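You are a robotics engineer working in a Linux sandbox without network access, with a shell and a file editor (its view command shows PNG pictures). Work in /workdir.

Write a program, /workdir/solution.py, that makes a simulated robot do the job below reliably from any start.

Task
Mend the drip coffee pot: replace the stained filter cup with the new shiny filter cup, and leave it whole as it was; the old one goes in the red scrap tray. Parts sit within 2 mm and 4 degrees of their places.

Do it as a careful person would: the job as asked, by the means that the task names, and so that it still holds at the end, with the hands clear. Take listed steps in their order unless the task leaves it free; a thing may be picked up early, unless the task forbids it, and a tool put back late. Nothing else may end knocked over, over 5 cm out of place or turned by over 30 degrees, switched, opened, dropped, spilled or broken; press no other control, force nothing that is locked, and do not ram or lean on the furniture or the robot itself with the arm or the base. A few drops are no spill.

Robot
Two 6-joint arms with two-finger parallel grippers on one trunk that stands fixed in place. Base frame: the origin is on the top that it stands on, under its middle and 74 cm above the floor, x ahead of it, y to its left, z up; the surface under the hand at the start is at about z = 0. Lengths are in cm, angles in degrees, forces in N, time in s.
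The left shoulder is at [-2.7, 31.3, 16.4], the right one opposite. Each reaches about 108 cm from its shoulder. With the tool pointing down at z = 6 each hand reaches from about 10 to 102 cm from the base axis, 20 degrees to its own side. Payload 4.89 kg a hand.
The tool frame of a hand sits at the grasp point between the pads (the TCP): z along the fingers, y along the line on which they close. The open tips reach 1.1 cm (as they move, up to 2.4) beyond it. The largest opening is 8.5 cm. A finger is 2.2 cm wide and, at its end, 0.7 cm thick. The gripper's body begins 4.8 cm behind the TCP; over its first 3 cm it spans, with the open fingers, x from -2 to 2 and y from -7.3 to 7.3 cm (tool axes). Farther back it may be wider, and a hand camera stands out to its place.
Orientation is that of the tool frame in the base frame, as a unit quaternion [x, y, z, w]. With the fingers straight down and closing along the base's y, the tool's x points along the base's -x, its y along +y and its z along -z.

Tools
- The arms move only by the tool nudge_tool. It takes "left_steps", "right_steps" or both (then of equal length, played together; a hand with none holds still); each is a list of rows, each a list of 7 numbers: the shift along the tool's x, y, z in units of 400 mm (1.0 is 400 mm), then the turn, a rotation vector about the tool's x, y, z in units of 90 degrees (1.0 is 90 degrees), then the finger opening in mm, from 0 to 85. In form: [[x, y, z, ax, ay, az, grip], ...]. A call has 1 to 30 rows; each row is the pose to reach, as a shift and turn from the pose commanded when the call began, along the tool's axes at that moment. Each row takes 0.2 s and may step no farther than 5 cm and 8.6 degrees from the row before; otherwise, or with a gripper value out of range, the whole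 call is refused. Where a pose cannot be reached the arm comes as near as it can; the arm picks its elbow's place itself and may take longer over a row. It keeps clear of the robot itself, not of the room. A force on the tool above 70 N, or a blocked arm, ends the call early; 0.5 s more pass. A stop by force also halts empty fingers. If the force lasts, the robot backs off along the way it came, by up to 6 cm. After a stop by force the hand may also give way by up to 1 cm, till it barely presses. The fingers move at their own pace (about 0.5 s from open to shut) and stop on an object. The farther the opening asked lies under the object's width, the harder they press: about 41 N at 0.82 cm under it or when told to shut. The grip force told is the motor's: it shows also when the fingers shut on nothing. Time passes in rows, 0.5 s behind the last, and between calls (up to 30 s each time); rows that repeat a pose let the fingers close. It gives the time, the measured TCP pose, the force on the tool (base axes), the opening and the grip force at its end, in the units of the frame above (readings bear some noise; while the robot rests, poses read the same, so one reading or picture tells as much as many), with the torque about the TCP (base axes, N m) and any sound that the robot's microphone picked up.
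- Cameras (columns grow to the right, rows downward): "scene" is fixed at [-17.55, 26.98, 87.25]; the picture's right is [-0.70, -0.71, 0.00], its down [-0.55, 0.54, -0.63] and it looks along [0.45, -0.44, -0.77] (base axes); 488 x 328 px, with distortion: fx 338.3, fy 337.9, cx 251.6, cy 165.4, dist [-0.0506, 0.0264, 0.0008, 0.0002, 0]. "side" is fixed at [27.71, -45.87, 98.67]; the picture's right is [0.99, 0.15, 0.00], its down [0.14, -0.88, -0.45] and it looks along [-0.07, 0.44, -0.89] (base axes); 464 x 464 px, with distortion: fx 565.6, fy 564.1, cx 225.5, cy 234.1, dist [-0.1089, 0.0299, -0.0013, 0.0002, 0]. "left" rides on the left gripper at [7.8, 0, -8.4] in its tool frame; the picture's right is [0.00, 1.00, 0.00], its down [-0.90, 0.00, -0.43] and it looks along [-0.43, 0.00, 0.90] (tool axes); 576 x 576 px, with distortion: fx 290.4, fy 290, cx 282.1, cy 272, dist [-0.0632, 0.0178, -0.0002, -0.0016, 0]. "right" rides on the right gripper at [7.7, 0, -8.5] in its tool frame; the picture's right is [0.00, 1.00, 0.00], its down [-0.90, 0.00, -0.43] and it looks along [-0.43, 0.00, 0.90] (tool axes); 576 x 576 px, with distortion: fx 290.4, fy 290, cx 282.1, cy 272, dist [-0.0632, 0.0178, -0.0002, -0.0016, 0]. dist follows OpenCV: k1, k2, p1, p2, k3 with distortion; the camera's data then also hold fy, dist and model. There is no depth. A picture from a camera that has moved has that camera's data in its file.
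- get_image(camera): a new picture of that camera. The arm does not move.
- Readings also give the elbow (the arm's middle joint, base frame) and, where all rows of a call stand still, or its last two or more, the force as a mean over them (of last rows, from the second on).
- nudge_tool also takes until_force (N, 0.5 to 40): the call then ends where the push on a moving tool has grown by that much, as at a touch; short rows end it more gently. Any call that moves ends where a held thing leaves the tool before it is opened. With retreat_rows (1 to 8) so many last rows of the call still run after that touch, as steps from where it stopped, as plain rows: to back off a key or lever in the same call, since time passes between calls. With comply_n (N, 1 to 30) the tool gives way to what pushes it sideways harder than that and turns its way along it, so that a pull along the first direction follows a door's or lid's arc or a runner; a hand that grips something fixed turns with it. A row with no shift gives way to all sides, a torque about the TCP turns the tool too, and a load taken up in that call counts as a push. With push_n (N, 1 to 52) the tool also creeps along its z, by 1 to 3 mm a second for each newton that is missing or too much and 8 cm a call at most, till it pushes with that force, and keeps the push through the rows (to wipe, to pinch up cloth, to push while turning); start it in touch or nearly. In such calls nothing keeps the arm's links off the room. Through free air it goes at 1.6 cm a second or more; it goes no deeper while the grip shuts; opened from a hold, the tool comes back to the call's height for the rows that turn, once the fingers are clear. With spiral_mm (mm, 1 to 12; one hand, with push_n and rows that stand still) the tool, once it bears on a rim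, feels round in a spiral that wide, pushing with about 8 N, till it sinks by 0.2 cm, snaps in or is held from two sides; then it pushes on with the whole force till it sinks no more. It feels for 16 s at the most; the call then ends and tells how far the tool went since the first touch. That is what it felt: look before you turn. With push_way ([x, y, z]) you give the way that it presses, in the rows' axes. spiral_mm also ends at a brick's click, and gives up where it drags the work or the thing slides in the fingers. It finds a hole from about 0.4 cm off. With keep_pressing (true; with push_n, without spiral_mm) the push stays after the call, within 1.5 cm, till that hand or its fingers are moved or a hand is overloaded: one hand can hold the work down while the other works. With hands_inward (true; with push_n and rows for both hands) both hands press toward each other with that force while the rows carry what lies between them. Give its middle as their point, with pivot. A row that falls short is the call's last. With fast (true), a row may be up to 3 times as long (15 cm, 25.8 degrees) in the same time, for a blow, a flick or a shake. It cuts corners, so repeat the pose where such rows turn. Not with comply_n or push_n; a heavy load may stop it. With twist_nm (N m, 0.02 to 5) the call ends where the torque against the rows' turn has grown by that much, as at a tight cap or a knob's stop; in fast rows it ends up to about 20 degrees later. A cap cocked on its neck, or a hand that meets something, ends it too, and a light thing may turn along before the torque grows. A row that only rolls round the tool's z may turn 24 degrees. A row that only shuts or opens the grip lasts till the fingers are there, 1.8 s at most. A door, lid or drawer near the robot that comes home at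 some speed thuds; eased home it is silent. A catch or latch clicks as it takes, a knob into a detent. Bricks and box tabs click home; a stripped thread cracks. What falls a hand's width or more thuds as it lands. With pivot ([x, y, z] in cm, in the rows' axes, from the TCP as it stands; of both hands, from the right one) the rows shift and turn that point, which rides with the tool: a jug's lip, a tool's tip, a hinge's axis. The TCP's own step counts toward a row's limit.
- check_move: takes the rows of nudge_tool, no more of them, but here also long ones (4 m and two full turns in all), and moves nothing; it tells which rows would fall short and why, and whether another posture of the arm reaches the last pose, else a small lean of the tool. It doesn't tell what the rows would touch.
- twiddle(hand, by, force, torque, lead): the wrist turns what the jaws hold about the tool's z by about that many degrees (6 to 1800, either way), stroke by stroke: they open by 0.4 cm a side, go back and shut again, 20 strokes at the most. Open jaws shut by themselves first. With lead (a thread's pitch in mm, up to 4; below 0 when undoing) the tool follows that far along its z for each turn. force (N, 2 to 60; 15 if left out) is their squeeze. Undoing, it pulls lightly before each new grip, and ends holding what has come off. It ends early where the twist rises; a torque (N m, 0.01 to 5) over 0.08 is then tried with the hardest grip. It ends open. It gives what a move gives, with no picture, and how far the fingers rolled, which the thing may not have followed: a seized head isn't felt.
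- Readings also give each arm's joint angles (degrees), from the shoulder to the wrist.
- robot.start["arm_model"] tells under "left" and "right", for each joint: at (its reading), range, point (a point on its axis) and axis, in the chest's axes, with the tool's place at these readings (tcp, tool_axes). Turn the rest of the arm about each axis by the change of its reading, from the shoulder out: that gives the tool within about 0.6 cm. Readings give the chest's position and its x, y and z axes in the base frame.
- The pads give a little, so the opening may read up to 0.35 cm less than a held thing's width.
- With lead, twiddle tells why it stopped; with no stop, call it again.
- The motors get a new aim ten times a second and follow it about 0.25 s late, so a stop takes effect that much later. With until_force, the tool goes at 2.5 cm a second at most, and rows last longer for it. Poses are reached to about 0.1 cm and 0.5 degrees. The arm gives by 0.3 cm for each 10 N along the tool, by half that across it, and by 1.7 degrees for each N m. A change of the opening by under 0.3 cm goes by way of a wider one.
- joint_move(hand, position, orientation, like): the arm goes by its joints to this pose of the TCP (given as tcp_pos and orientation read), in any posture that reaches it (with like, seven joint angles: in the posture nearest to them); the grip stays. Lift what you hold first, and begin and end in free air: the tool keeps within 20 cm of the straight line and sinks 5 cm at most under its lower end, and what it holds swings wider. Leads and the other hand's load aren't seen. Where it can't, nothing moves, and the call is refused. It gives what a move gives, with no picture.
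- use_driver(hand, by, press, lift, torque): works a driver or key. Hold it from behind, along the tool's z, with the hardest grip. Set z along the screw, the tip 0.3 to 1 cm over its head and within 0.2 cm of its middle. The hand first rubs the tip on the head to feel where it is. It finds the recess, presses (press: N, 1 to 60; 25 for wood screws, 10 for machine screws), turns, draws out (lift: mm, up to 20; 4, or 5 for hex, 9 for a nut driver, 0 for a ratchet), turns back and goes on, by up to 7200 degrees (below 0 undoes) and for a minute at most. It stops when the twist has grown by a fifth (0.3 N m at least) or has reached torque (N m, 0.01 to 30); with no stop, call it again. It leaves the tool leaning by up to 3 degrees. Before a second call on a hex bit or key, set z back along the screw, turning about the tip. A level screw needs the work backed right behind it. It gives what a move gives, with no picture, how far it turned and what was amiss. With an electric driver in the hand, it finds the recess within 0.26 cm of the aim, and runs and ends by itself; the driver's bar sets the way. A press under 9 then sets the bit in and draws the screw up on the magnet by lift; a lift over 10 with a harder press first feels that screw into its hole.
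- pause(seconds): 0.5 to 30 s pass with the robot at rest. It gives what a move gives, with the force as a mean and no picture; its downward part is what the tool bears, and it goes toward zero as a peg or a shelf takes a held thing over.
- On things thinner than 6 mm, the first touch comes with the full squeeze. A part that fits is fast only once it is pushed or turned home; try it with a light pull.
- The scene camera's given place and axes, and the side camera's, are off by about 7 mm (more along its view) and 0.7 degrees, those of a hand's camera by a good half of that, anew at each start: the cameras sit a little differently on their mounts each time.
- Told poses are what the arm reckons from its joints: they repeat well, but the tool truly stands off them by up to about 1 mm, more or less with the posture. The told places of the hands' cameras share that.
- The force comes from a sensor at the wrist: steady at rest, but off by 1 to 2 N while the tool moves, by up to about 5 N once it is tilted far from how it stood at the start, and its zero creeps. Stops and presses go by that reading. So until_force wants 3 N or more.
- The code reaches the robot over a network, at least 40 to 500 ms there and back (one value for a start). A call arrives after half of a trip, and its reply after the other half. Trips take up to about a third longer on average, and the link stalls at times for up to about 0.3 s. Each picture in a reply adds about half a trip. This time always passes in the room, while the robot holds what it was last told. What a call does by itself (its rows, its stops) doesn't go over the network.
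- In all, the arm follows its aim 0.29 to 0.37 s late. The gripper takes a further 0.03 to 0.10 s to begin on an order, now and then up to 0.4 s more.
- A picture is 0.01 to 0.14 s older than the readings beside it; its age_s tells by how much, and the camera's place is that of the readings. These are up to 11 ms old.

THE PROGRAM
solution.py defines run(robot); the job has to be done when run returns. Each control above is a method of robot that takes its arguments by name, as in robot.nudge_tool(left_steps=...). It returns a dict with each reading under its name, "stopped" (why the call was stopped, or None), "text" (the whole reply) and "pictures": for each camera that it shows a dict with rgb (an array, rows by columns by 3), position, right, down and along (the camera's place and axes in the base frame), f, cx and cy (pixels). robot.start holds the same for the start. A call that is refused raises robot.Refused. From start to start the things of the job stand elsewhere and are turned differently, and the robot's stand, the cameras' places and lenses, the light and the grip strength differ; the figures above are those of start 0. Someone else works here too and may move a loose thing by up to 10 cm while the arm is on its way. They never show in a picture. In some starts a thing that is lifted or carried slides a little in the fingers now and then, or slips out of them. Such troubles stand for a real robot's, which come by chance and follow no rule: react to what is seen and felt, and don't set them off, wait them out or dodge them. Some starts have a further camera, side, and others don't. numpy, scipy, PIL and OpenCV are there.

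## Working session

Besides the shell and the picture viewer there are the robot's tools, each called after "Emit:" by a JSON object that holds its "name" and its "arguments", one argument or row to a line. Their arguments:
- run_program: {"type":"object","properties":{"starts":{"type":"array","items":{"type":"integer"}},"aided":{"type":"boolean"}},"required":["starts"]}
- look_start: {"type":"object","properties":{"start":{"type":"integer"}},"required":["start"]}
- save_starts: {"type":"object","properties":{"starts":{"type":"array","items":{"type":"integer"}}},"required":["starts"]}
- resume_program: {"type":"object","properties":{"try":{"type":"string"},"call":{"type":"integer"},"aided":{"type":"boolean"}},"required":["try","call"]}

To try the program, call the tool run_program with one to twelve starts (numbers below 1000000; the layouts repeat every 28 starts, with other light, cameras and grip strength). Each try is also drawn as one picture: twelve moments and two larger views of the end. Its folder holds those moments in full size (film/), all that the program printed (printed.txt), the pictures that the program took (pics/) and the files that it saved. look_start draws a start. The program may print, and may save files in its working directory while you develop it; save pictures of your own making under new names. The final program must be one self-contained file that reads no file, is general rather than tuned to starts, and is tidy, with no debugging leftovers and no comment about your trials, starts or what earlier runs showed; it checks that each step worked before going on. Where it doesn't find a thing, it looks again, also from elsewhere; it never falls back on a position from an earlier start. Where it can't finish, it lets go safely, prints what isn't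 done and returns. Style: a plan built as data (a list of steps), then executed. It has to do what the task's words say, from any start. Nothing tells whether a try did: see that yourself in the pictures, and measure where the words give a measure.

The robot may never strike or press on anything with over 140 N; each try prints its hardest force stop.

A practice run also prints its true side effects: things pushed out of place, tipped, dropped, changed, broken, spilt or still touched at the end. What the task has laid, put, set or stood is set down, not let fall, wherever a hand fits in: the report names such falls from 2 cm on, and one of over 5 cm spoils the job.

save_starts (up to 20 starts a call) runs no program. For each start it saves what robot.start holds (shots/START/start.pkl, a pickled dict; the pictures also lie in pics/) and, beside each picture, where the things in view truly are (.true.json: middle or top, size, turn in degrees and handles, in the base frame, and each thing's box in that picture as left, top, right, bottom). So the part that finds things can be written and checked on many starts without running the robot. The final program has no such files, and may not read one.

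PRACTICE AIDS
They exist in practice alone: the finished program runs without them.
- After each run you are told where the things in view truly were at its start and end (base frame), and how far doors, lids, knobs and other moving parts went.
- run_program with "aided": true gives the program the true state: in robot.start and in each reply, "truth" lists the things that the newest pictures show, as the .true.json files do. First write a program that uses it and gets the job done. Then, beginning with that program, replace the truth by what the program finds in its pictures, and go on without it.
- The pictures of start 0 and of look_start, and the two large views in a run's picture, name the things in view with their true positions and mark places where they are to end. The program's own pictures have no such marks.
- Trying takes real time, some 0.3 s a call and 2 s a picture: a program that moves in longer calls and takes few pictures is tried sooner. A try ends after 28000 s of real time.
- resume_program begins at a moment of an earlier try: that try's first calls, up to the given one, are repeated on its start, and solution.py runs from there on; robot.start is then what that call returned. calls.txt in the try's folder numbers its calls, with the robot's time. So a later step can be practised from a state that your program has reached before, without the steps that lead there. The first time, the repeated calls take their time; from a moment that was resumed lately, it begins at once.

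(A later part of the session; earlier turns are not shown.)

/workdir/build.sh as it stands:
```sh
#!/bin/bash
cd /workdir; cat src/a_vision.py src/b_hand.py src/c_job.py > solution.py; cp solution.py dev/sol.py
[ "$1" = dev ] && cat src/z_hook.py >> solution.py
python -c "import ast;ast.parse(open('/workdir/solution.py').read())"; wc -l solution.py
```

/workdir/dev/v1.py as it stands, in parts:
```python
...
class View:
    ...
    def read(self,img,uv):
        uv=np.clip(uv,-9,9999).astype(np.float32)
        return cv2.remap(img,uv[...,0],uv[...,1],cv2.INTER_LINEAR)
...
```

Emit:
{"name": "run_program", "arguments": {
  "starts": [19,22,24,25,26,27,18,0],
  "aided": true
}}

```text
start 19: the program ran to its end; ended at 412 s after 198 calls; force stops 0; side effects: none; picture: runs/032_start19/film.png
truly, at the start (base frame, cm): drip pot middle [15.7, -11.6, 4.2], turned -90.0 degrees; shiny filter cup middle [18.7, -23.9, 4.2], turned -180.0 degrees; drip pot lid middle [15.7, -11.5, 14.5], turned -90.0 degrees; stained filter cup middle [15.7, -11.5, 9.4], turned -90.0 degrees; scrap top [16.5, 15.3, 0.4], turned -75.0 degrees; dial middle [70.0, -14.0, 20.8], turned to 0.0 degrees (shut 0.0, open 355.0); kitchen timer middle [70.0, -14.0, 17.7], turned 0.0 degrees; drip coffee pot leaflet middle [39.0, -4.5, 13.3], turned -100.0 degrees; empty can middle [87.0, -10.0, 21.9], turned 0.0 degrees; empty can middle [84.0, -23.0, 21.9], turned 0.0 degrees; kitchen scale middle [73.0, -40.0, 16.9], turned 0.0 degrees; kitchen scale tare button middle [78.5, -48.6, 17.9], slid to -0.0 (shut 0.0, open 0.2)
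truly, at the end (base frame, cm): drip pot middle [15.7, -11.6, 4.2], turned -90.0 degrees; shiny filter cup middle [15.7, -11.5, 9.4], turned -90.0 degrees; drip pot lid middle [15.6, -11.5, 14.5], turned -90.0 degrees; stained filter cup middle [16.6, 14.8, 3.8], turned -89.0 degrees; scrap top [16.5, 15.3, 0.4], turned -75.0 degrees; drip coffee pot leaflet middle [39.0, -4.5, 13.3], turned -100.0 degrees; coffee board middle [15.7, -11.5, 0.4], turned -90.0 degrees
truly, parts that move: dial turns from 0 (shut) to 355 (open) degrees: 0 at the start, 0 to 0 on the way, 0 at the end; kitchen scale tare button slides from 0 (shut) to 2 (open) mm: -0 at the start, -0 to -0 on the way, -0 at the end; bag clip jaw turns from 0 (shut) to 110 (open) degrees: -0 at the start, -0 to -0 on the way, -0 at the end
put the press disc back: the disc is no longer where it was seen @122
Done: the pot is whole with the new cup, and the stained cup is in the tray. @198

start 22: the program ran to its end; ended at 335 s after 185 calls; force stops 0; side effects: none; picture: runs/032_start22/film.png
truly, at the start (base frame, cm): drip pot middle [15.7, -11.6, 4.2], turned -90.0 degrees; shiny filter cup middle [18.7, -23.9, 4.2], turned 180.0 degrees; drip pot lid middle [15.7, -11.5, 14.5], turned -90.0 degrees; stained filter cup middle [15.7, -11.5, 9.4], turned -90.0 degrees; scrap top [16.5, 18.0, 0.4], turned -126.0 degrees; drip coffee pot leaflet middle [37.8, -17.3, 13.3], turned -98.0 degrees; dial middle [70.0, -14.0, 20.8], turned to 0.0 degrees (shut 0.0, open 355.0); kitchen timer middle [70.0, -14.0, 17.7], turned 0.0 degrees; kitchen scale middle [73.0, -40.0, 16.9], turned 0.0 degrees; coffee board middle [15.7, -11.5, 0.4], turned -90.0 degrees
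truly, at the end (base frame, cm): drip pot middle [15.7, -11.7, 4.2], turned -90.0 degrees; shiny filter cup middle [15.7, -11.6, 9.4], turned -87.0 degrees; drip pot lid middle [15.7, -11.5, 14.5], turned -90.0 degrees; stained filter cup middle [16.6, 17.7, 3.8], turned -90.0 degrees; scrap top [16.5, 18.0, 0.4], turned -126.0 degrees; drip coffee pot leaflet middle [37.8, -17.3, 13.3], turned -98.0 degrees; coffee board middle [15.7, -11.5, 0.4], turned -90.0 degrees
truly, parts that move: dial turns from 0 (shut) to 355 (open) degrees: 0 at the start, 0 to 0 on the way, 0 at the end; bag clip jaw turns from 0 (shut) to 110 (open) degrees: -0 at the start, -0 to -0 on the way, -0 at the end
Done: the pot is whole with the new cup, and the stained cup is in the tray. @185

start 24: the program ran to its end; ended at 357 s after 184 calls; force stops 0; side effects: none; picture: runs/032_start24/film.png
truly, at the start (base frame, cm): drip pot middle [15.7, -11.6, 4.2], turned -90.0 degrees; shiny filter cup middle [18.7, -23.9, 4.2], turned -180.0 degrees; drip pot lid middle [15.7, -11.5, 14.5], turned -90.0 degrees; stained filter cup middle [15.7, -11.5, 9.4], turned -90.0 degrees; scrap top [17.4, 15.1, 0.4], turned -76.0 degrees; drip coffee pot leaflet middle [39.8, -11.1, 13.3], turned -80.0 degrees; dial middle [70.0, -14.0, 20.8], turned to 0.0 degrees (shut 0.0, open 355.0); kitchen timer middle [70.0, -14.0, 17.7], turned 0.0 degrees; kitchen scale middle [73.0, -40.0, 16.9], turned 0.0 degrees; coffee board middle [15.7, -11.5, 0.4], turned -90.0 degrees; red scrap tray middle [17.4, 15.1, 1.4], turned -76.0 degrees
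truly, at the end (base frame, cm): drip pot middle [15.7, -11.6, 4.2], turned -90.0 degrees; shiny filter cup middle [15.7, -11.6, 9.4], turned -90.0 degrees; drip pot lid middle [15.7, -11.6, 14.5], turned -90.0 degrees; stained filter cup middle [17.5, 14.7, 3.8], turned -90.0 degrees; scrap top [17.4, 15.1, 0.4], turned -76.0 degrees; drip coffee pot leaflet middle [39.8, -11.1, 13.3], turned -80.0 degrees; coffee board middle [15.7, -11.5, 0.4], turned -90.0 degrees
truly, parts that move: dial turns from 0 (shut) to 355 (open) degrees: 0 at the start, 0 to 0 on the way, 0 at the end; bag clip jaw turns from 0 (shut) to 110 (open) degrees: -0 at the start, -0 to -0 on the way, -0 at the end
Done: the pot is whole with the new cup, and the stained cup is in the tray. @184

start 25: the program ran to its end; ended at 359 s after 184 calls; force stops 0; side effects: none; picture: runs/032_start25/film.png
truly, at the start (base frame, cm): drip pot middle [15.9, -10.8, 4.2], turned -90.0 degrees; shiny filter cup middle [18.8, -23.1, 4.2], turned 180.0 degrees; drip pot lid middle [15.9, -10.7, 14.5], turned -90.0 degrees; stained filter cup middle [15.9, -10.7, 9.4], turned -90.0 degrees; scrap top [16.3, 16.1, 0.4], turned -75.0 degrees; drip coffee pot leaflet middle [38.1, -13.0, 13.3], turned -91.0 degrees; kitchen scale middle [73.0, -40.0, 16.9], turned 0.0 degrees; kitchen scale tare button middle [78.5, -48.6, 17.9], slid to -0.0 (shut 0.0, open 0.2); dial middle [70.0, -14.0, 20.8], turned to 0.0 degrees (shut 0.0, open 355.0); kitchen timer middle [70.0, -14.0, 17.7], turned 0.0 degrees; coffee board middle [15.9, -10.7, 0.4], turned -90.0 degrees
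truly, at the end (base frame, cm): drip pot middle [15.9, -10.8, 4.2], turned -90.0 degrees; shiny filter cup middle [15.8, -10.8, 9.4], turned -90.0 degrees; drip pot lid middle [15.8, -10.7, 14.5], turned -89.0 degrees; stained filter cup middle [16.3, 15.8, 3.8], turned -90.0 degrees; scrap top [16.3, 16.1, 0.4], turned -75.0 degrees; drip coffee pot leaflet middle [38.1, -13.0, 13.3], turned -91.0 degrees; coffee board middle [15.9, -10.7, 0.4], turned -90.0 degrees
truly, parts that move: kitchen scale tare button slides from 0 (shut) to 2 (open) mm: -0 at the start, -0 to -0 on the way, -0 at the end; dial turns from 0 (shut) to 355 (open) degrees: 0 at the start, 0 to 0 on the way, 0 at the end; bag clip jaw turns from 0 (shut) to 110 (open) degrees: -0 at the start, -0 to -0 on the way, -0 at the end
Done: the pot is whole with the new cup, and the stained cup is in the tray. @184

start 26: the program ran to its end; ended at 330 s after 184 calls; force stops 0; side effects: none; picture: runs/032_start26/film.png
truly, at the start (base frame, cm): drip pot middle [15.7, -11.6, 4.2], turned -90.0 degrees; shiny filter cup middle [18.7, -23.9, 4.2], turned -180.0 degrees; drip pot lid middle [15.7, -11.5, 14.5], turned -90.0 degrees; stained filter cup middle [15.7, -11.5, 9.4], turned -90.0 degrees; scrap top [17.7, 15.7, 0.4], turned -95.0 degrees; drip coffee pot leaflet middle [37.8, -4.9, 13.3], turned -93.0 degrees; dial middle [70.0, -14.0, 20.8], turned to 0.0 degrees (shut 0.0, open 355.0); kitchen scale middle [73.0, -40.0, 16.9], turned 0.0 degrees; kitchen timer middle [70.0, -14.0, 17.7], turned 0.0 degrees; kitchen scale tare button middle [78.5, -48.6, 17.9], slid to -0.0 (shut 0.0, open 0.2)
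truly, at the end (base frame, cm): drip pot middle [15.7, -11.6, 4.2], turned -90.0 degrees; shiny filter cup middle [15.7, -11.5, 9.4], turned -90.0 degrees; drip pot lid middle [15.7, -11.5, 14.5], turned -91.0 degrees; stained filter cup middle [17.9, 15.4, 3.8], turned -90.0 degrees; scrap top [17.7, 15.7, 0.4], turned -95.0 degrees; drip coffee pot leaflet middle [37.8, -4.9, 13.3], turned -93.0 degrees; coffee board middle [15.7, -11.5, 0.4], turned -90.0 degrees
truly, parts that move: dial turns from 0 (shut) to 355 (open) degrees: 0 at the start, 0 to 0 on the way, 0 at the end; kitchen scale tare button slides from 0 (shut) to 2 (open) mm: -0 at the start, -0 to -0 on the way, -0 at the end; bag clip jaw turns from 0 (shut) to 110 (open) degrees: -0 at the start, -0 to -0 on the way, -0 at the end
Done: the pot is whole with the new cup, and the stained cup is in the tray. @184

start 27: the program ran to its end; ended at 361 s after 206 calls; force stops 0; side effects: none; picture: runs/032_start27/film.png
truly, at the start (base frame, cm): drip pot middle [25.7, -11.6, 4.2], turned -90.0 degrees; shiny filter cup middle [28.7, -23.9, 4.2], turned -180.0 degrees; drip pot lid middle [25.7, -11.5, 14.5], turned -90.0 degrees; stained filter cup middle [25.7, -11.5, 9.4], turned -90.0 degrees; scrap top [30.4, 14.9, 0.4], turned -92.0 degrees; dial middle [80.0, -14.0, 20.8], turned to 0.0 degrees (shut 0.0, open 355.0); kitchen timer middle [80.0, -14.0, 17.7], turned 0.0 degrees; drip coffee pot leaflet middle [47.7, -21.0, 13.3], turned -87.0 degrees; kitchen scale middle [83.0, -40.0, 16.9], turned 0.0 degrees; empty can middle [97.0, -10.0, 21.9], turned 0.0 degrees; kitchen scale tare button middle [88.5, -48.6, 17.9], slid to -0.0 (shut 0.0,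 open 0.2); empty can middle [94.0, -23.0, 21.9], turned 0.0 degrees; red scrap tray middle [30.4, 14.9, 1.4], turned -92.0 degrees
truly, at the end (base frame, cm): drip pot middle [25.7, -11.7, 4.2], turned -90.0 degrees; shiny filter cup middle [25.7, -11.6, 9.4], turned -90.0 degrees; drip pot lid middle [25.7, -11.6, 14.5], turned -90.0 degrees; stained filter cup middle [30.5, 14.6, 3.8], turned -90.0 degrees; scrap top [30.4, 14.9, 0.4], turned -92.0 degrees; drip coffee pot leaflet middle [47.7, -21.0, 13.3], turned -87.0 degrees; coffee board middle [25.7, -11.5, 0.4], turned -90.0 degrees
truly, parts that move: dial turns from 0 (shut) to 355 (open) degrees: 0 at the start, 0 to 0 on the way, 0 at the end; kitchen scale tare button slides from 0 (shut) to 2 (open) mm: -0 at the start, -0 to -0 on the way, -0 at the end; bag clip jaw turns from 0 (shut) to 110 (open) degrees: -0 at the start, -0 to -0 on the way, -0 at the end
put the press disc back: the disc is no longer where it was seen @122
Done: the pot is whole with the new cup, and the stained cup is in the tray. @206

start 18: the program ran to its end; ended at 311 s after 184 calls; force stops 0; side effects: none; picture: runs/032_start18/film.png
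truly, at the start (base frame, cm): drip pot middle [39.3, -3.4, 4.2], turned 90.0 degrees; shiny filter cup middle [36.3, 8.9, 4.2], turned 0.0 degrees; drip pot lid middle [39.3, -3.5, 14.5], turned 90.0 degrees; stained filter cup middle [39.3, -3.5, 9.4], turned 90.0 degrees; scrap top [38.7, -31.8, 0.4], turned 110.0 degrees; red scrap tray middle [38.7, -31.8, 1.4], turned 110.0 degrees; coffee board middle [39.3, -3.5, 0.4], turned 90.0 degrees
truly, at the end (base frame, cm): drip pot middle [39.3, -3.4, 4.2], turned 90.0 degrees; shiny filter cup middle [39.4, -3.5, 9.4], turned 90.0 degrees; drip pot lid middle [39.3, -3.4, 14.5], turned 91.0 degrees; stained filter cup middle [38.8, -31.5, 3.8], turned 90.0 degrees; scrap top [38.7, -31.8, 0.4], turned 110.0 degrees; coffee board middle [39.3, -3.5, 0.4], turned 90.0 degrees; drip coffee pot leaflet middle [16.9, 0.0, 13.3], turned 89.0 degrees
truly, parts that move: bag clip jaw turns from 0 (shut) to 110 (open) degrees: -0 at the start, -0 to -0 on the way, -0 at the end
Done: the pot is whole with the new cup, and the stained cup is in the tray. @184

start 0: the program ran to its end; ended at 319 s after 185 calls; force stops 0; side effects: none; picture: runs/032_start0/film.png
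truly, at the start (base frame, cm): drip pot middle [21.8, -11.5, 4.2], turned -92.0 degrees; shiny filter cup middle [24.4, -23.8, 4.2], turned 178.0 degrees; drip pot lid middle [21.8, -11.4, 14.5], turned -92.0 degrees; stained filter cup middle [21.8, -11.4, 9.4], turned -92.0 degrees; scrap top [25.9, 14.2, 0.4], turned -91.0 degrees; drip coffee pot leaflet middle [44.9, -12.4, 13.3], turned -93.0 degrees; kitchen scale middle [78.0, -40.0, 16.9], turned 0.0 degrees; dial middle [75.0, -14.0, 20.8], turned to 0.0 degrees (shut 0.0, open 355.0); coffee board middle [21.8, -11.4, 0.4], turned -92.0 degrees; red scrap tray middle [25.9, 14.2, 1.4], turned -91.0 degrees; kitchen timer middle [75.0, -14.0, 17.7], turned 0.0 degrees
truly, at the end (base frame, cm): drip pot middle [21.8, -11.5, 4.2], turned -92.0 degrees; shiny filter cup middle [21.8, -11.4, 9.4], turned -92.0 degrees; drip pot lid middle [21.9, -11.5, 14.5], turned -93.0 degrees; stained filter cup middle [26.1, 13.9, 3.8], turned -92.0 degrees; scrap top [25.9, 14.2, 0.4], turned -91.0 degrees; drip coffee pot leaflet middle [44.9, -12.4, 13.3], turned -93.0 degrees; coffee board middle [21.8, -11.4, 0.4], turned -92.0 degrees
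truly, parts that move: dial turns from 0 (shut) to 355 (open) degrees: 0 at the start, 0 to 0 on the way, 0 at the end; bag clip jaw turns from 0 (shut) to 110 (open) degrees: -0 at the start, -0 to -0 on the way, -0 at the end
Done: the pot is whole with the new cup, and the stained cup is in the tray. @185
```

View /workdir/runs/032_start19/film.png

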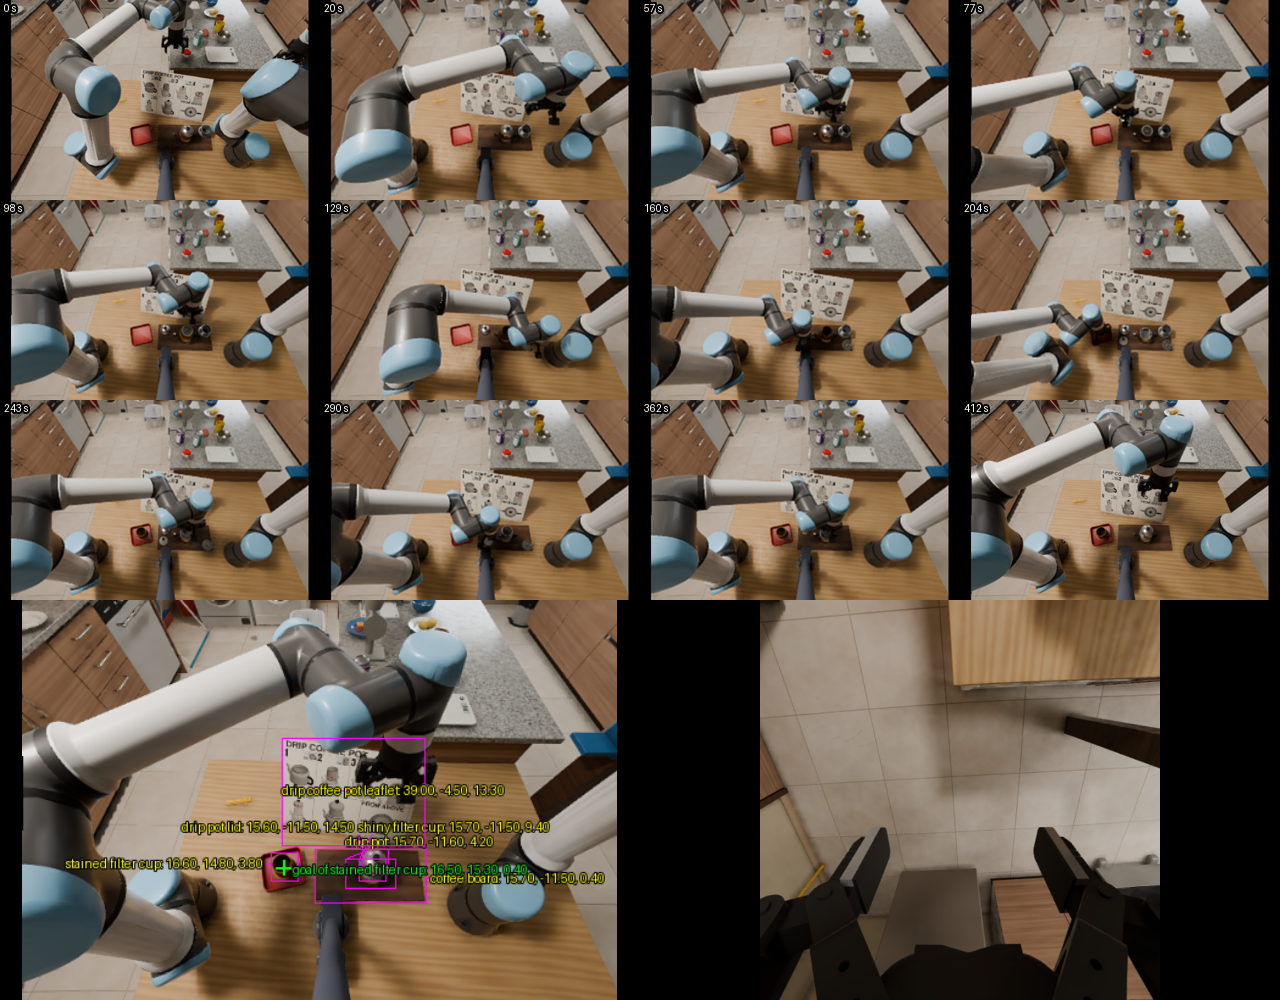

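```bash
cd /workdir; cat src/a_vision.py
```

```text
"""Mend a drip coffee pot: exchange its stained filter cup for the new one.

The pot carries, from the bottom up, a filter cup, a press disc, a spreader dish and a lid. All are
round, so each is found by matching the circular edges of its shape in the hand camera's pictures.
Lengths are in cm and angles in degrees; a part's "foot" is the middle of its underside.
"""
import math
from collections import namedtuple
from itertools import product

import cv2
import numpy as np
from scipy.optimize import least_squares
from scipy.spatial.transform import Rotation

# ---------------------------------------------------------------------------------------------
# The things of the job
# ---------------------------------------------------------------------------------------------

UP = np.array([0.0, 0.0, 1.0])
UPRIGHT = Rotation.identity()

ALL_ROUND, NEAR_SIDE, FAR_SIDE = 0, 1, -1
Ring = namedtuple('Ring', 'radius height side', defaults=[ALL_ROUND])
Band = namedtuple('Band', 'radius bottom top')


def circles(radii, heights, density):
    """Points round some circles about the z axis, their outward directions and their circle's index."""
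    counts = [int(density * (0.5 + radius / 6)) for radius in radii]
    angles = np.concatenate([(np.arange(count) + 0.5) * 2 * np.pi / count for count in counts])
    index = np.repeat(np.arange(len(counts)), counts)
    outward = np.stack([np.cos(angles), np.sin(angles), 0 * angles], -1)
    return np.array(radii)[index, None] * outward + np.array(heights)[index, None] * UP, outward, index


class Rings(list):
    """A part seen from above: the circular edges that show clearly."""

    def edges(self, eyes, density):
        """Edge points, their directions and whether each eye sees them, all in the part's frame."""
        radii, heights, sides = np.array(self, float).T
        points, outward, index = circles(radii, heights, density)
        sight = eyes[:, None] - points
        facing = (sight * outward).sum(-1) / sight[..., 2]
        side = sides[index]
        seen = np.select([side == NEAR_SIDE, side == FAR_SIDE], [facing > -0.3, facing < 0.02], True)
        for ring in self:
            rise = ring.height - heights[index]
            across = apart(points + sight * (rise / sight[..., 2])[..., None], 0) - ring.radius
            seen &= (rise <= 0.01) | np.where(ring.radius >= radii[index], across < -0.2, across > 0.2)
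        return np.broadcast_to(points, sight.shape), np.cross(UP, outward), seen


class Body(list):
    """A part seen from any side: cylinders round one axis."""

    def edges(self, eyes, density):
        """Edge points, their directions and whether each eye sees them, all in the part's frame."""
        tall = [band for band in self if band.top - band.bottom > 0.5]
        rims = [(band.radius, (band.bottom + band.top) / 2) for band in self if band not in tall]
        rims += [(band.radius, end) for band in tall if band.radius > 0.5 for end in (band.bottom, band.top)]
        on_rims, outward, _ = circles(*zip(*rims), density)
        radii, heights = np.array([(side * band.radius, height) for band in tall for side in (-1, 1)
                                   for height in np.arange(band.bottom + 0.2, band.top, 12 / density)]).T
        sideways = np.cross(UP, eyes) / apart(eyes, 0)[:, None]
        on_flanks = sideways[:, None] * radii[:, None] + heights[:, None] * UP
        points = np.hstack([np.broadcast_to(on_rims, (len(eyes), *on_rims.shape)), on_flanks])
        directions = np.vstack([np.cross(UP, outward), np.tile(UP, (len(radii), 1))])

        (x, y, z), (dx, dy, dz) = np.moveaxis(points, -1, 0), np.moveaxis(eyes[:, None] - points, -1, 0)
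        nearest = -(x * dx + y * dy) / (dx * dx + dy * dy + 1e-9)
        seen = np.ones(x.shape, bool)
        for band in self:
            ends = [np.maximum((end - z) / (dz + 1e-9), 0) for end in (band.bottom + 0.05, band.top - 0.05)]
            at = np.clip(nearest, np.minimum(*ends), np.maximum(*ends))
            seen &= (ends[0] == ends[1]) | (np.hypot(x + at * dx, y + at * dy) > band.radius - 0.05)
        return points, directions, seen

    def drop(self, turn):
        """How far the part reaches below its foot when it is turned so."""
        upward = turn.apply(UP)[2]
        return max(band.radius * math.sqrt(max(0, 1 - upward ** 2)) - end * upward
                   for band in self for end in (band.bottom, band.top))


Part = namedtuple('Part', [
    'rings', 'body', 'radius', 'height',
    'seat',     # height of its foot over the pot's foot when it is in place
    'play',     # how far it can sit from the pot's axis
    'grip',     # height of the grasp point over its foot
    'width',    # finger opening when it is held
    'opening',  # finger opening on the way to and from it
    'rests',    # tilts at which it can lie when it has tipped over
    'waist',    # height over its foot at which it is gripped across when it has tipped over
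], defaults=[0, 0, None, None, None, (), None])

CUP = Part(Rings([Ring(3.005, 6.8), Ring(2.685, 6.8), Ring(2.675, 0.43), Ring(3.81, 1.82)]),
           Body([Band(3.1, 0, 1.55), Band(3.8, 1.55, 1.82), Band(3.0, 1.82, 6.8)]),
           radius=3.8, height=6.8, seat=5.2, play=0.08,
           grip=4.5, width=6.0, opening=8.5, rests=(99, 180), waist=4.3)
PARTS = {
    'pot': Part(Rings([Ring(3.52, 6.85), Ring(3.275, 6.65)]), Body([Band(4.3, 0, 6.8)]),
                radius=4.3, height=6.8),
    'stained cup': CUP,
    'new cup': CUP,
    'disc': Part(Rings([Ring(2.63, 0.29), Ring(0.69, 4.8, FAR_SIDE)]),
                 Body([Band(2.63, 0, 0.3), Band(0.22, 0.3, 3.7), Band(0.69, 3.7, 5.0)]),
                 radius=2.6, height=5.0, seat=5.6, play=0.15,
                 grip=5.5, width=1.4, opening=2.3, rests=(113,), waist=0.15),
    'dish': Part(Rings([Ring(3.105, 1.4), Ring(2.42, 1.4), Ring(0.637, 2.54, FAR_SIDE)]),
                 Body([Band(2.6, 0, 1.15), Band(3.1, 1.15, 1.4), Band(0.64, 1.6, 2.6)]),
                 radius=3.1, height=2.6, seat=10.8, play=0.15,
                 grip=3.3, width=1.28, opening=2.0, rests=(154,), waist=1.3),
    'lid': Part(Rings([Ring(3.5, 0.33, NEAR_SIDE), Ring(0.88, 4.36, FAR_SIDE)]),
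                Body([Band(3.45, 0, 1.35), Band(0.9, 3.15, 4.5)]),
                radius=3.5, height=4.5, seat=11.4, play=0.25,
                grip=5.3, width=1.8, opening=2.8, rests=(130,), waist=0.7),
}
SPOUT_REACH = 7.7
BOARD_SIZE, BOARD_TOP = np.array([33.0, 16.0]), 0.8
TRAY_SIZE, TRAY_FLOOR, TRAY_RIM = np.array([12.5, 12.5]), 0.4, 2.8


def heading(angle):
    return np.array([math.cos(math.radians(angle)), math.sin(math.radians(angle)), 0.0])


def bearing_of(direction):
    return math.degrees(math.atan2(direction[1], direction[0]))


def at_height(point, z):
    return np.array([point[0], point[1], z], float)


def apart(a, b):
    """Horizontal distance."""
    return np.linalg.norm((np.asarray(a) - b)[..., :2], axis=-1)


def limited(shift, length):
    """The horizontal part of a shift, cut to at most this length."""
    shift = at_height(shift, 0)
    return shift * min(1.0, length / max(np.linalg.norm(shift), 1e-9))


class Rectangle(namedtuple('Rectangle', 'centre yaw size')):
    """The board or the tray; its centre lies on the face that things stand on."""

    def axes(self):
        return np.array([heading(self.yaw), heading(self.yaw + 90)])

    def point(self, along, across):
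        return self.centre + np.array([along, across]) @ self.axes()

    def depth(self, points):
        """How far points lie inside the outline; negative outside."""
        return (self.size / 2 - np.abs((points - self.centre) @ self.axes().T)).min(-1)


# ---------------------------------------------------------------------------------------------
# Pictures
# ---------------------------------------------------------------------------------------------

class View:
    """A picture, its camera's model and the pose of the hand that took it."""

    def __init__(self, picture, mount=np.zeros(6), hand=None):
        self.picture = picture
        self.rgb = np.ascontiguousarray(picture['rgb'])
        self.matrix = np.array([[picture['f'], 0, picture['cx']],
                                [0, picture.get('fy', picture['f']), picture['cy']], [0, 0, 1.0]])
        self.dist = np.array(picture.get('dist', [0] * 5), float)
        self.hand = hand    # (position, rotation, opening)
        self.covers = []    # (centre, radius) of level discs that hide what lies behind them
        self.remount(mount)
        self.tone = cv2.GaussianBlur(np.sqrt(self.rgb.astype(np.float32) + 8), (0, 0), 0.7)
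        self.edges = edge_field(self.tone)
        self.erased = np.zeros(self.rgb.shape[:2], np.float32)

    def remount(self, mount):
        """Correct the camera's told place by a shift and a turn in its own axes."""
        told = np.array([self.picture[key] for key in ('right', 'down', 'along')], float).T
        self.axes = told @ Rotation.from_rotvec(mount[3:], degrees=True).as_matrix()
        self.eye = np.array(self.picture['position'], float) + told @ mount[:3]

    def project(self, points):
        local = (points - self.eye) @ self.axes
        depth = np.maximum(local[..., 2], 1e-3)
        x, y = local[..., 0] / depth, local[..., 1] / depth
        r2 = np.minimum(x * x + y * y, 4.0)
        k1, k2, p1, p2, k3 = self.dist
        scale = 1 + r2 * (k1 + r2 * (k2 + r2 * k3))
        u = x * scale + 2 * p1 * x * y + p2 * (r2 + 2 * x * x)
        v = y * scale + p1 * (r2 + 2 * y * y) + 2 * p2 * x * y
        return np.stack([u, v], -1) * np.diag(self.matrix)[:2] + self.matrix[:2, 2]

    def in_frame(self, pixels, margin):
        size = np.array(self.rgb.shape[1::-1])
        return ((pixels > margin) & (pixels < size - 1 - margin)).all(-1)

    def unhidden(self, points):
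        """Which points are hidden neither by the fingers nor by one of the covers."""
        clear = np.ones(points.shape[:-1], bool)
        if self.hand is not None:
            position, rotation, opening = self.hand
            local = (points - position) @ rotation.as_matrix()
            sight = (self.eye - position) @ rotation.as_matrix() - local
            for face in (1.25, -1.25):
                cross = local + sight * ((face - local[..., 0]) / sight[..., 0])[..., None]
                between = (np.abs(cross[..., 1]) < opening / 2 - 0.15) & (cross[..., 2] > -3.5)
                clear &= (local[..., 0] > face) | (cross[..., 2] > 2.55) | between
        for centre, radius in self.covers:
            share = (centre[2] - points[..., 2]) / (self.eye[2] - points[..., 2])
            cross = points + (self.eye - points) * share[..., None]
            clear &= (share <= 0) | (apart(cross, centre) > radius + 0.2)
        return clear

    def silhouette(self, part, foot):
        """The pixels that an upright part takes up."""
        mask = np.zeros(self.rgb.shape[:2], np.uint8)
        for band in part.body:
            rims, _, _ = circles([band.radius + 0.3] * 2, [band.bottom, band.top + 0.2], 32)
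            pixels = np.clip(self.project(foot + rims), -999, 9999).astype(np.int32)
            cv2.fillConvexPoly(mask, cv2.convexHull(pixels), 1)
        return mask > 0

    def erase(self, part, foot):
        """Wipe out the edges of an upright part that is accounted for."""
        mask = self.silhouette(part, foot)
        self.edges[mask], self.erased[mask] = 0, 1

    def keep_changes(self, earlier):
        """Wipe out the edges of the background, as an earlier view from the same place shows it."""
        floor = grid(at_height(self.eye, BOARD_TOP), 15, 15)[::2, ::2].reshape(-1, 3)
        warp = cv2.getPerspectiveTransform(*(view.project(floor).astype(np.float32) for view in (earlier, self)))
        then, unknown = (cv2.warpPerspective(image, warp, self.rgb.shape[1::-1], borderMode=cv2.BORDER_REPLICATE)
                         for image in (earlier.tone, earlier.erased))
        now, then = (cv2.GaussianBlur(tone, (0, 0), 1.2) for tone in (self.tone, then))
        then *= np.median(now / then, axis=(0, 1))
        near, wide = np.ones((3, 3), np.uint8), np.ones((7, 7), np.uint8)
        change = np.maximum(now - cv2.dilate(then, near), cv2.erode(then, near) - now).max(-1)
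        changed = cv2.morphologyEx(np.uint8((change > 0.35) | (unknown > 0)), cv2.MORPH_OPEN, near)
        self.edges[cv2.dilate(changed, wide) == 0] = 0


def edge_field(tone):
    """Edge direction per pixel as (cos, sin) of the doubled angle, fading to 0 where there is none."""
    smooth = cv2.GaussianBlur(tone, (0, 0), 0.7)
    gx = cv2.Sobel(smooth, cv2.CV_32F, 1, 0, scale=1 / 8)
    gy = cv2.Sobel(smooth, cv2.CV_32F, 0, 1, scale=1 / 8)
    energy = (gx * gx + gy * gy).mean(2) + 0.12 ** 2
    return np.dstack([(gx * gx - gy * gy).mean(2), (2 * gx * gy).mean(2)]) / energy[..., None]


def sample(image, pixels):
    pixels = np.clip(pixels, -9, 9999).astype(np.float32)
    return cv2.remap(image, pixels[..., 0], pixels[..., 1], cv2.INTER_LINEAR)


def grid(centre, half, step):
    """A level square of points; x grows with the column and y with the row."""
    span = np.arange(-round(half / step), round(half / step) + 1) * step
    x, y = np.meshgrid(span, span)
    return centre + np.dstack([x, y, 0 * x])


# ---------------------------------------------------------------------------------------------
# Finding the tray and the board
# ---------------------------------------------------------------------------------------------

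def is_red(colours):
    r, g, b = np.moveaxis(colours.astype(float), -1, 0)
    return (r > 1.55 * g) & (r > 1.4 * b) & (r > 50) & (g - b < 0.25 * (r - g) + 5)


def find_tray(view, near, half):
    """The largest red patch of about the tray's size, and the share of the tray that it fills."""
    step = 0.3
    points = grid(at_height(near, TRAY_RIM / 2), half, step)
    red = is_red(sample(view.rgb, view.project(points))).astype(np.uint8)
    red = cv2.morphologyEx(red, cv2.MORPH_CLOSE, np.ones((3, 3), np.uint8))
    best, best_share = None, 0.0
    for contour in cv2.findContours(red, cv2.RETR_EXTERNAL, cv2.CHAIN_APPROX_SIMPLE)[0]:
        (column, row), sides, yaw = cv2.minAreaRect(contour)
        share = cv2.contourArea(cv2.convexHull(contour)) * step ** 2 / TRAY_SIZE.prod()
        if share > best_share and max(sides) * step < 1.5 * TRAY_SIZE.max():
            centre = points[0, 0] + step * np.array([column, row, 0])
            best, best_share = Rectangle(at_height(centre, TRAY_FLOOR), yaw, TRAY_SIZE), share
    return best, best_share


def find_board(view, near, half):
    """The board's outline as it best fits the picture's edges, and the share of it that shows."""
    step = 0.3
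    points = grid(at_height(near, BOARD_TOP), half + BOARD_SIZE[0] / 2, step)
    pixels = view.project(points)
    edges = edge_field(sample(view.tone, pixels)) * view.in_frame(pixels, 8)[..., None]
    edges = edges.astype(np.float32)
    offsets = grid(np.zeros(3), np.linalg.norm(BOARD_SIZE) / 2 + 1, step)
    best, best_score = None, -1.0
    for yaw in np.arange(0, 180, 1.5):
        board = Rectangle(np.zeros(3), yaw, BOARD_SIZE)
        inside = BOARD_SIZE / 2 - np.abs(offsets @ board.axes().T)
        line = np.exp(-0.5 * (inside.min(-1) / 0.3) ** 2)
        kernel = (line * np.sign(inside[..., 1] - inside[..., 0]) / line.sum()).astype(np.float32)
        along = edges @ heading(2 * yaw)[:2].astype(np.float32)
        scores = cv2.filter2D(along, -1, kernel, borderType=cv2.BORDER_CONSTANT)
        if scores.max() > best_score:
            centre = points.reshape(-1, 3)[scores.argmax()]
            best, best_score = Rectangle(centre, yaw, BOARD_SIZE), float(scores.max())
    return best, best_score


# ---------------------------------------------------------------------------------------------
# Finding round parts
# ---------------------------------------------------------------------------------------------

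Edges = namedtuple('Edges', 'points pixels normals weights')


def outline(view, shape, feet, turn, density):
    """For each foot: the shape's edge points in its own frame, their pixels, normals and visibility."""
    axes = turn.as_matrix()
    points, directions, seen = shape.edges((view.eye - feet) @ axes, density)
    placed = feet[:, None] + points @ axes.T
    pixels = view.project(placed)
    tangents = view.project(placed + 0.01 * directions @ axes.T) - pixels
    normals = np.stack([tangents[..., 1], -tangents[..., 0]], -1)
    normals /= np.linalg.norm(normals, axis=-1, keepdims=True) + 1e-9
    return points, pixels, normals, seen & view.unhidden(placed)


def match(views, shape, feet, turn=UPRIGHT, rough=False):
    """For each foot, how well the pictures' edges run along the part's outline (at most 1)."""
    fields = [cv2.GaussianBlur(view.edges, (0, 0), 1.8) if rough else view.edges for view in views]
    density, scores = 12 if rough else 32, []
    for first in range(0, len(feet), 500):
        total = count = 0
        for view, field in zip(views, fields):
            _, pixels, normals, seen = outline(view, shape, feet[first:first + 500], turn, density)
            edges = sample(field, pixels)
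            nx, ny = normals[..., 0], normals[..., 1]
            agreement = edges[..., 0] * (nx * nx - ny * ny) + edges[..., 1] * 2 * nx * ny
            total += (agreement * seen).sum(-1)
            count += ((1 - 0.6 * sample(view.erased, pixels)) * seen).sum(-1)
        scores.append(total / np.maximum(count, 0.4 * density * len(views)))
    return np.concatenate(scores)


def search(view, rings, near, half, away_from=None):
    """The best foot of an upright part within a square round a place, and its score."""
    step = 0.004 * max(view.eye[2] - near[2], 20)
    feet = grid(near, half, step).reshape(-1, 3)
    if away_from is not None:
        feet = feet[apart(feet, away_from) > 6]
    scores = match([view], rings, feet)
    return feet[scores.argmax()], float(scores.max())


def trace(view, rings, foot, turn, reach):
    """The picture's edge points that lie within reach (pixels) of the part's outline."""
    points, pixels, normals, seen = (rows[0] for rows in outline(view, rings, foot[None], turn, 96))
    seen &= view.in_frame(pixels, reach + 3)
    points, pixels, normals = points[seen], pixels[seen], normals[seen]
    if not len(points):
        return Edges(points, pixels, normals, np.zeros(0))
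    offsets = np.arange(-reach - 1, reach + 1.01, 0.25)
    lines = pixels[:, None] + offsets[:, None] * normals[:, None]
    tangents = np.stack([-normals[:, 1], normals[:, 0]], -1)[:, None]
    profile = np.mean([sample(view.tone, lines + k * tangents) for k in (-1, 0, 1)], axis=0) ** 2
    slope = np.sqrt(((profile[:, 4:] - profile[:, :-4]) ** 2).mean(-1))
    before, here, after = slope[:, :-2], slope[:, 1:-1], slope[:, 2:]
    contrast = here ** 2 / (4 * profile[:, 3:-3].mean(-1))
    strength = (here >= before) * (here > after) * contrast / (contrast + 0.2 ** 2)
    offsets = offsets[3:-3]
    best = np.arange(len(points)), (strength * np.exp(-(offsets / reach) ** 2)).argmax(1)
    bend = np.minimum(before[best] - 2 * here[best] + after[best], -1e-6)
    shift = offsets[best[1]] + 0.25 * np.clip(0.5 * (before[best] - after[best]) / bend, -1, 1)
    return Edges(points, pixels + shift[:, None] * normals, normals, strength[best])


def misfit(view, edges, foot, turn=UPRIGHT):
    """Weighted distances (pixels) of traced edges from the outline of a part in this pose."""
    pixels = view.project(foot + edges.points @ turn.as_matrix().T)
    return np.sqrt(edges.weights) * ((pixels - edges.pixels) * edges.normals).sum(-1)


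def softened(residuals):
    """Residuals scaled so that stray edges count little."""
    return np.sign(residuals) * 0.5 * np.sqrt(np.log1p((residuals / 0.5) ** 2))


def fit(views, rings, foot, turn=UPRIGHT, free_height=False, free_tilt=False):
    """Refine a part's foot and turn so that its outline lies on the edges in all the views."""
    give = np.array([9, 9, 1 if free_height else 0.01] + [20 if free_tilt else 0.01] * 2)

    def pose(change):
        return foot + change[:3], turn * Rotation.from_rotvec([*change[3:], 0], degrees=True)

    def residuals(change, traces):
        distances = [misfit(view, edges, *pose(change)) for view, edges in zip(views, traces)]
        return np.r_[softened(np.concatenate(distances)), change / give]

    change = np.zeros(5)
    for reach in (3.5, 2.5, 2.0):
        traces = [trace(view, rings, *pose(change), reach) for view in views]
        change = least_squares(residuals, change, x_scale=[0.1, 0.1, 0.1, 1, 1], max_nfev=15,
                               args=(traces,)).x
    return pose(change)


def tilt_of(turn):
    return math.degrees(math.acos(np.clip(turn.apply(UP)[2], -1, 1)))


def tilted(tilt, bearing):
    """The turn that tips the vertical over toward a bearing."""
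    return Rotation.from_rotvec(tilt * heading(bearing + 90), degrees=True)


def busiest(views, points, count):
    """So many of the points, at most, round which the pictures show most edges."""
    busy = 0
    for view in views:
        strong = (np.linalg.norm(view.edges, axis=-1) > 0.5).astype(np.float32)
        busy += np.sqrt(sample(cv2.GaussianBlur(strong, (0, 0), 10), view.project(points[:, None]))[:, 0])
    best = np.argsort(-busy)[:count]
    return points[best[busy[best] >= busy.max() / 4]]


def best_poses(views, shape, options, askew, count=6):
    """The best few of many poses, refined, as (score, foot, turn).

    options: (turn, feet) pairs; their height and tilt are refined too if they are askew.
    """
    rough = []
    for turn, feet in options:
        scores = match(views, shape, feet, turn, rough=True)
        rough += [(scores[index], feet[index], turn) for index in np.argsort(-scores)[:10]]
    rough.sort(key=lambda pose: -pose[0])
    picked = []
    for _, foot, turn in rough:
        if len(picked) < count and all(np.linalg.norm(foot - other) > 1.0 for other, _ in picked):
            picked.append((foot, turn))
    poses = []
    for foot, turn in picked:
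        feet = grid(foot, 0.75, 0.15).reshape(-1, 3)
        foot = feet[match(views, shape, feet, turn).argmax()]
        foot, turn = fit(views, shape, foot, turn, free_height=askew, free_tilt=askew)
        poses.append((float(match(views, shape, foot[None], turn)[0]), foot, turn))
    return poses


def solve_mount(sightings):
    """The hand camera's mount correction under which all sightings of each part agree.

    sightings: for each part (rings, [(view, foot as seen in that view), ...]).
    Gives the correction and each part's foot.
    """
    traces = [[(view, trace(view, rings, foot, UPRIGHT, 2.0)) for view, foot in seen]
              for rings, seen in sightings]
    guess = np.array([np.mean([foot for _, foot in seen], axis=0) for _, seen in sightings])

    def residuals(unknowns, weigh):
        mount, shifts = unknowns[:6], unknowns[6:].reshape(-1, 3)
        terms = [mount / 0.4, shifts[:, 2] / 0.03]
        for foot, part_traces in zip(guess + shifts, traces):
            for view, edges in part_traces:
                view.remount(mount)
                terms.append(0.4 * weigh(misfit(view, edges, foot)))
        return np.concatenate(terms)

    unknowns = np.zeros(6 + guess.size)
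    for weigh in (lambda distances: distances / 2, softened):
        unknowns = least_squares(residuals, unknowns, args=(weigh,)).x
    for part_traces in traces:
        for view, _ in part_traces:
            view.remount(unknowns[:6])
    return unknowns[:6], guess + unknowns[6:].reshape(-1, 3)
```

```bash
cd /workdir; for s in 19 22 24 25 26 27 18 0; do echo == $s; grep -E "LOWER|FOUND|!!!|heard" runs/032_start$s/trace.txt | cut -c1-220; done
```

```text
== 19
  LOWER lid -0.05 hang [-0.01 -0.02  5.35]
  LOWER dish -0.01 hang [-0.02 -0.05  3.34]
  LOWER disc 0.02 hang [-0.02 -0.02  5.58]
  LOWER stained cup 0.03 hang [-0.03 -0.04  4.5 ]
  LOWER new cup 0.03 hang [0.01 0.01 4.55]
!!! put the press disc back: the disc is no longer where it was seen
  FOUND disc middle [12.99 -1.64  3.3 ] tilt 0 bearing 0 ['pot', 'new cup'] TRUE ([13.0, -1.6, 3.3], 0)
  LOWER disc 0.01 hang [ 0.02 -0.04  5.51]
  LOWER dish 0.03 hang [-0.08 -0.05  3.25]
  LOWER lid -0.05 hang [-0.06  0.    5.37]
!!! Done: the pot is whole with the new cup, and the stained cup is in the tray.
== 22
  LOWER lid -0.06 hang [ 0.01 -0.06  5.35]
  LOWER dish 0.01 hang [-0.05 -0.06  3.33]
  LOWER disc 0.02 hang [ 0.03 -0.04  5.51]
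  LOWER stained cup 0.00 hang [ 0.06 -0.04  4.57]
  LOWER new cup 0.00 hang [ 0.07 -0.04  4.68]
  LOWER disc -0.00 hang [-0.   -0.06  5.52]
  LOWER dish 0.01 hang [ 0.03 -0.03  3.27]
  LOWER lid -0.01 hang [ 0.02 -0.07  5.34]
!!! Done: the pot is whole with the new cup, and the stained cup is in the tray.
== 24
  LOWER lid -0.05 hang [ 0.01 -0.02  5.35]
  LOWER dish -0.02 hang [-0.06  0.04  3.33]
  LOWER disc -0.03 hang [ 0.01 -0.07  5.57]
  LOWER stained cup 0.03 hang [ 0.05 -0.01  4.61]
  LOWER new cup 0.03 hang [ 0.03 -0.    4.54]
  LOWER disc 0.04 hang [-0.03 -0.02  5.46]
  LOWER dish 0.03 hang [ 0.02 -0.02  3.32]
  LOWER lid -0.03 hang [ 0.   -0.02  5.29]
!!! Done: the pot is whole with the new cup, and the stained cup is in the tray.
== 25
  LOWER lid -0.02 hang [-0.06 -0.04  5.35]
  LOWER dish 0.04 hang [-0.05 -0.09  3.34]
  LOWER disc -0.01 hang [ 0.01 -0.07  5.51]
  LOWER stained cup 0.05 hang [-0.   -0.08  4.52]
  LOWER new cup 0.04 hang [ 0.05 -0.02  4.54]
  LOWER disc 0.01 hang [-0.   -0.05  5.53]
  LOWER dish 0.00 hang [ 0.02 -0.05  3.27]
  LOWER lid -0.04 hang [ 0.   -0.07  5.34]
!!! Done: the pot is whole with the new cup, and the stained cup is in the tray.
== 26
  LOWER lid -0.06 hang [-0.07  0.08  5.35]
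  LOWER dish -0.04 hang [0.03 0.11 3.34]
  LOWER disc -0.04 hang [-0.01  0.05  5.52]
  LOWER stained cup 0.04 hang [-0.02  0.04  4.56]
  LOWER new cup 0.03 hang [-0.08  0.05  4.59]
  LOWER disc 0.01 hang [0.03 0.05 5.5 ]
  LOWER dish 0.02 hang [-0.06  0.06  3.33]
  LOWER lid -0.01 hang [-0.02  0.1   5.32]
!!! Done: the pot is whole with the new cup, and the stained cup is in the tray.
== 27
  LOWER lid -0.02 hang [-0.02 -0.05  5.35]
  LOWER dish 0.01 hang [ 0.02 -0.09  3.35]
  LOWER disc 0.04 hang [ 0.02 -0.09  5.49]
  LOWER stained cup -0.01 hang [-0.1  -0.05  4.51]
  LOWER new cup 0.02 hang [ 0.06 -0.07  4.56]
!!! put the press disc back: the disc is no longer where it was seen
  FOUND disc middle [ 26.92 -22.53   3.3 ] tilt 0 bearing 0 ['pot', 'new cup'] TRUE ([26.9, -22.5, 3.3], 0)
  LOWER disc 0.01 hang [-0.05 -0.06  5.5 ]
  LOWER dish 0.82 hang [ 0.01 -0.09  3.29]
  LOWER dish 0.00 hang [ 0.02 -0.05  3.29]
  LOWER lid -0.04 hang [ 0.06 -0.06  5.3 ]
!!! Done: the pot is whole with the new cup, and the stained cup is in the tray.
== 18
  LOWER lid -0.02 hang [-0.   -0.    5.35]
  LOWER dish 0.00 hang [0.01 0.04 3.32]
  LOWER disc -0.03 hang [ 0.05 -0.    5.52]
  LOWER stained cup 0.02 hang [-0.03  0.01  4.56]
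  LOWER new cup -0.01 hang [-0.    0.02  4.53]
  LOWER disc 0.01 hang [ 0.01 -0.01  5.49]
  LOWER dish -0.06 hang [0.01 0.03 3.37]
  LOWER lid -0.05 hang [ 0.05 -0.01  5.32]
!!! Done: the pot is whole with the new cup, and the stained cup is in the tray.
== 0
  LOWER lid 0.02 hang [-0.02 -0.06  5.35]
  LOWER dish -0.03 hang [-0.01 -0.02  3.36]
  LOWER disc -0.01 hang [-0.06 -0.1   5.56]
  LOWER stained cup -0.02 hang [ 0.01 -0.12  4.49]
  LOWER new cup 0.01 hang [ 0.03 -0.09  4.56]
  LOWER disc -0.02 hang [-0.01 -0.09  5.53]
  LOWER dish 0.04 hang [ 0.04 -0.09  3.35]
  LOWER lid 0.03 hang [ 0.01 -0.05  5.32]
!!! Done: the pot is whole with the new cup, and the stained cup is in the tray.
```

```bash
cd /workdir; grep -n -B14 -A10 "LOWER dish 0.82" runs/032_start27/trace.txt | cut -c1-250; ./build.sh; awk 'length>116{print FILENAME": "FNR": "length}' solution.py; python - <<'E'
import re,ast,collections
s=open('/workdir/solution.py').read()
t=ast.parse(s)
names=set()
for n in ast.walk(t):
    if isinstance(n,(ast.FunctionDef,ast.ClassDef)): names.add(n.name)
    if isinstance(n,ast.Name) and isinstance(n.ctx,ast.Store): names.add(n.id)
    if isinstance(n,ast.Attribute) and isinstance(n.ctx,ast.Store): names.add(n.attr)
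    if isinstance(n,ast.arg): names.add(n.arg)
c=collections.Counter(re.findall(r'[A-Za-z_]\w*',s))
print([n for n in names if c[n]<2])
E
grep -n -i -E "truth|open\(|pickle|start [0-9]|trial|debug" solution.py; cp solution.py dev/final_v2.py; rm -rf src_v3; cp -r src src_v3
```

```text
324-161 pick t292 [21.26  1.16  4.09] err [0. 0. 0.] yaw -15 op 1.29 F [-1.3, 0.7, 1.7]   
325-162 pick t294 [21.24  1.14  5.09] err [-0.   -0.01 -0.04] yaw -15 op 1.29 F [-0.5, 0.6, 0.6]  HELD err [ 0.04 -0.07  0.06] tilt 0 
326-163 pick t297 [21.24  1.14 18.5 ] err [0.05 0.   0.01] yaw -15 op 1.29 F [-0.9, 0.2, 0.6]  HELD err [ 0.07 -0.06  0.02] tilt 0 
327-164 put_on_pot/insert/sight/look_down_on/travel t299 [ 32.69 -11.71  18.5 ] err [ 0.02 -0.03  0.04] yaw -0 op 1.29 F [-0.8, 0.3, 1.4]  HELD err [ 0.11 -0.05  0.05] tilt 0 
328-165 PIC 46 transfer/put_on_pot/insert/sight/look_down_on/look
329-     search stained cup half 2.0 d [0.   0.09 0.  ] score 0.87
330-     fit stained cup n1 [ 25.72 -11.68   6.  ] d [ 0.02 -0.06  0.  ] tilt 0.0
331-166 put_on_pot/insert/carry_over/travel t302 [ 25.73 -11.66  18.5 ] err [-0.02 -0.04  0.01] yaw 0 op 1.29 F [-0.8, 1.0, 0.9]  HELD err [0.08 0.02 0.02] tilt 1 
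332-167 PIC 47 transfer/put_on_pot/insert/carry_over/look
333-     fit dish n1 [ 25.69 -11.77  15.22] d [ 0.01 -0.09  0.  ] tilt 0.0
334-     search stained cup half 1.0 d [0. 0. 0.] score 0.78
335-168 put_on_pot/insert/lower t303 [ 25.73 -11.57  18.51] err [-0.02  0.    0.01] yaw 0 op 1.29 F [-0.6, 0.4, 1.5]  HELD err [ 0.12 -0.07  0.03] tilt 0 
336-169 put_on_pot/insert/lower t305 [ 25.73 -11.57  16.59] err [-0.03 -0.04 -0.01] yaw -0 op 1.29 F [-0.8, 0.8, 1.5]  HELD err [ 0.11 -0.11 -0.01] tilt 0 
337-170 put_on_pot/insert/lower t307 [ 25.73 -11.57  14.09] err [-0.01  0.05  1.62] yaw -0 op 1.29 F [-0.5, 0.0, 1.4] stopped in row 8 (left hand):  HELD err [ 0.09 -0.09  0.12] tilt 2 
338:  LOWER dish 0.82 hang [ 0.01 -0.09  3.29]
339-171 put_on_pot/insert t310 [ 25.72 -11.52  18.5 ] err [-0.02 -0.01  0.06] yaw -0 op 1.29 F [-0.4, 0.5, 0.8]  HELD err [ 0.07 -0.1   0.17] tilt 2 
340-172 put_on_pot/insert/sight/look_down_on/travel t312 [ 32.72 -11.68  18.5 ] err [0.03 0.03 0.01] yaw 0 op 1.29 F [-1.6, 0.4, 1.5]  HELD err [ 0.07 -0.05  0.02] tilt 1 
341-173 PIC 48 transfer/put_on_pot/insert/sight/look_down_on/look
342-     search stained cup half 2.0 d [0.   0.08 0.  ] score 0.88
343-     fit stained cup n1 [ 25.7  -11.65   6.  ] d [-0.01 -0.06  0.  ] tilt 0.0
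344-174 put_on_pot/insert/carry_over/travel t314 [ 25.72 -11.56  18.5 ] err [ 0.01 -0.06  0.02] yaw 0 op 1.29 F [-0.8, 0.6, 1.7]  HELD err [ 0.01 -0.12  0.13] tilt 2 
345-175 PIC 49 transfer/put_on_pot/insert/carry_over/look
346-     fit dish n1 [ 25.68 -11.68  15.23] d [-0.03  0.04 -0.  ] tilt 0.0
347-     search stained cup half 1.0 d [0. 0. 0.] score 0.77
348-176 put_on_pot/insert/lower t316 [ 25.73 -11.6   18.52] err [ 0.01 -0.03 -0.01] yaw 0 op 1.29 F [-0.8, 0.2, 1.2]  HELD err [ 0.01 -0.06  0.12] tilt 2 
1391 solution.py
[]
```

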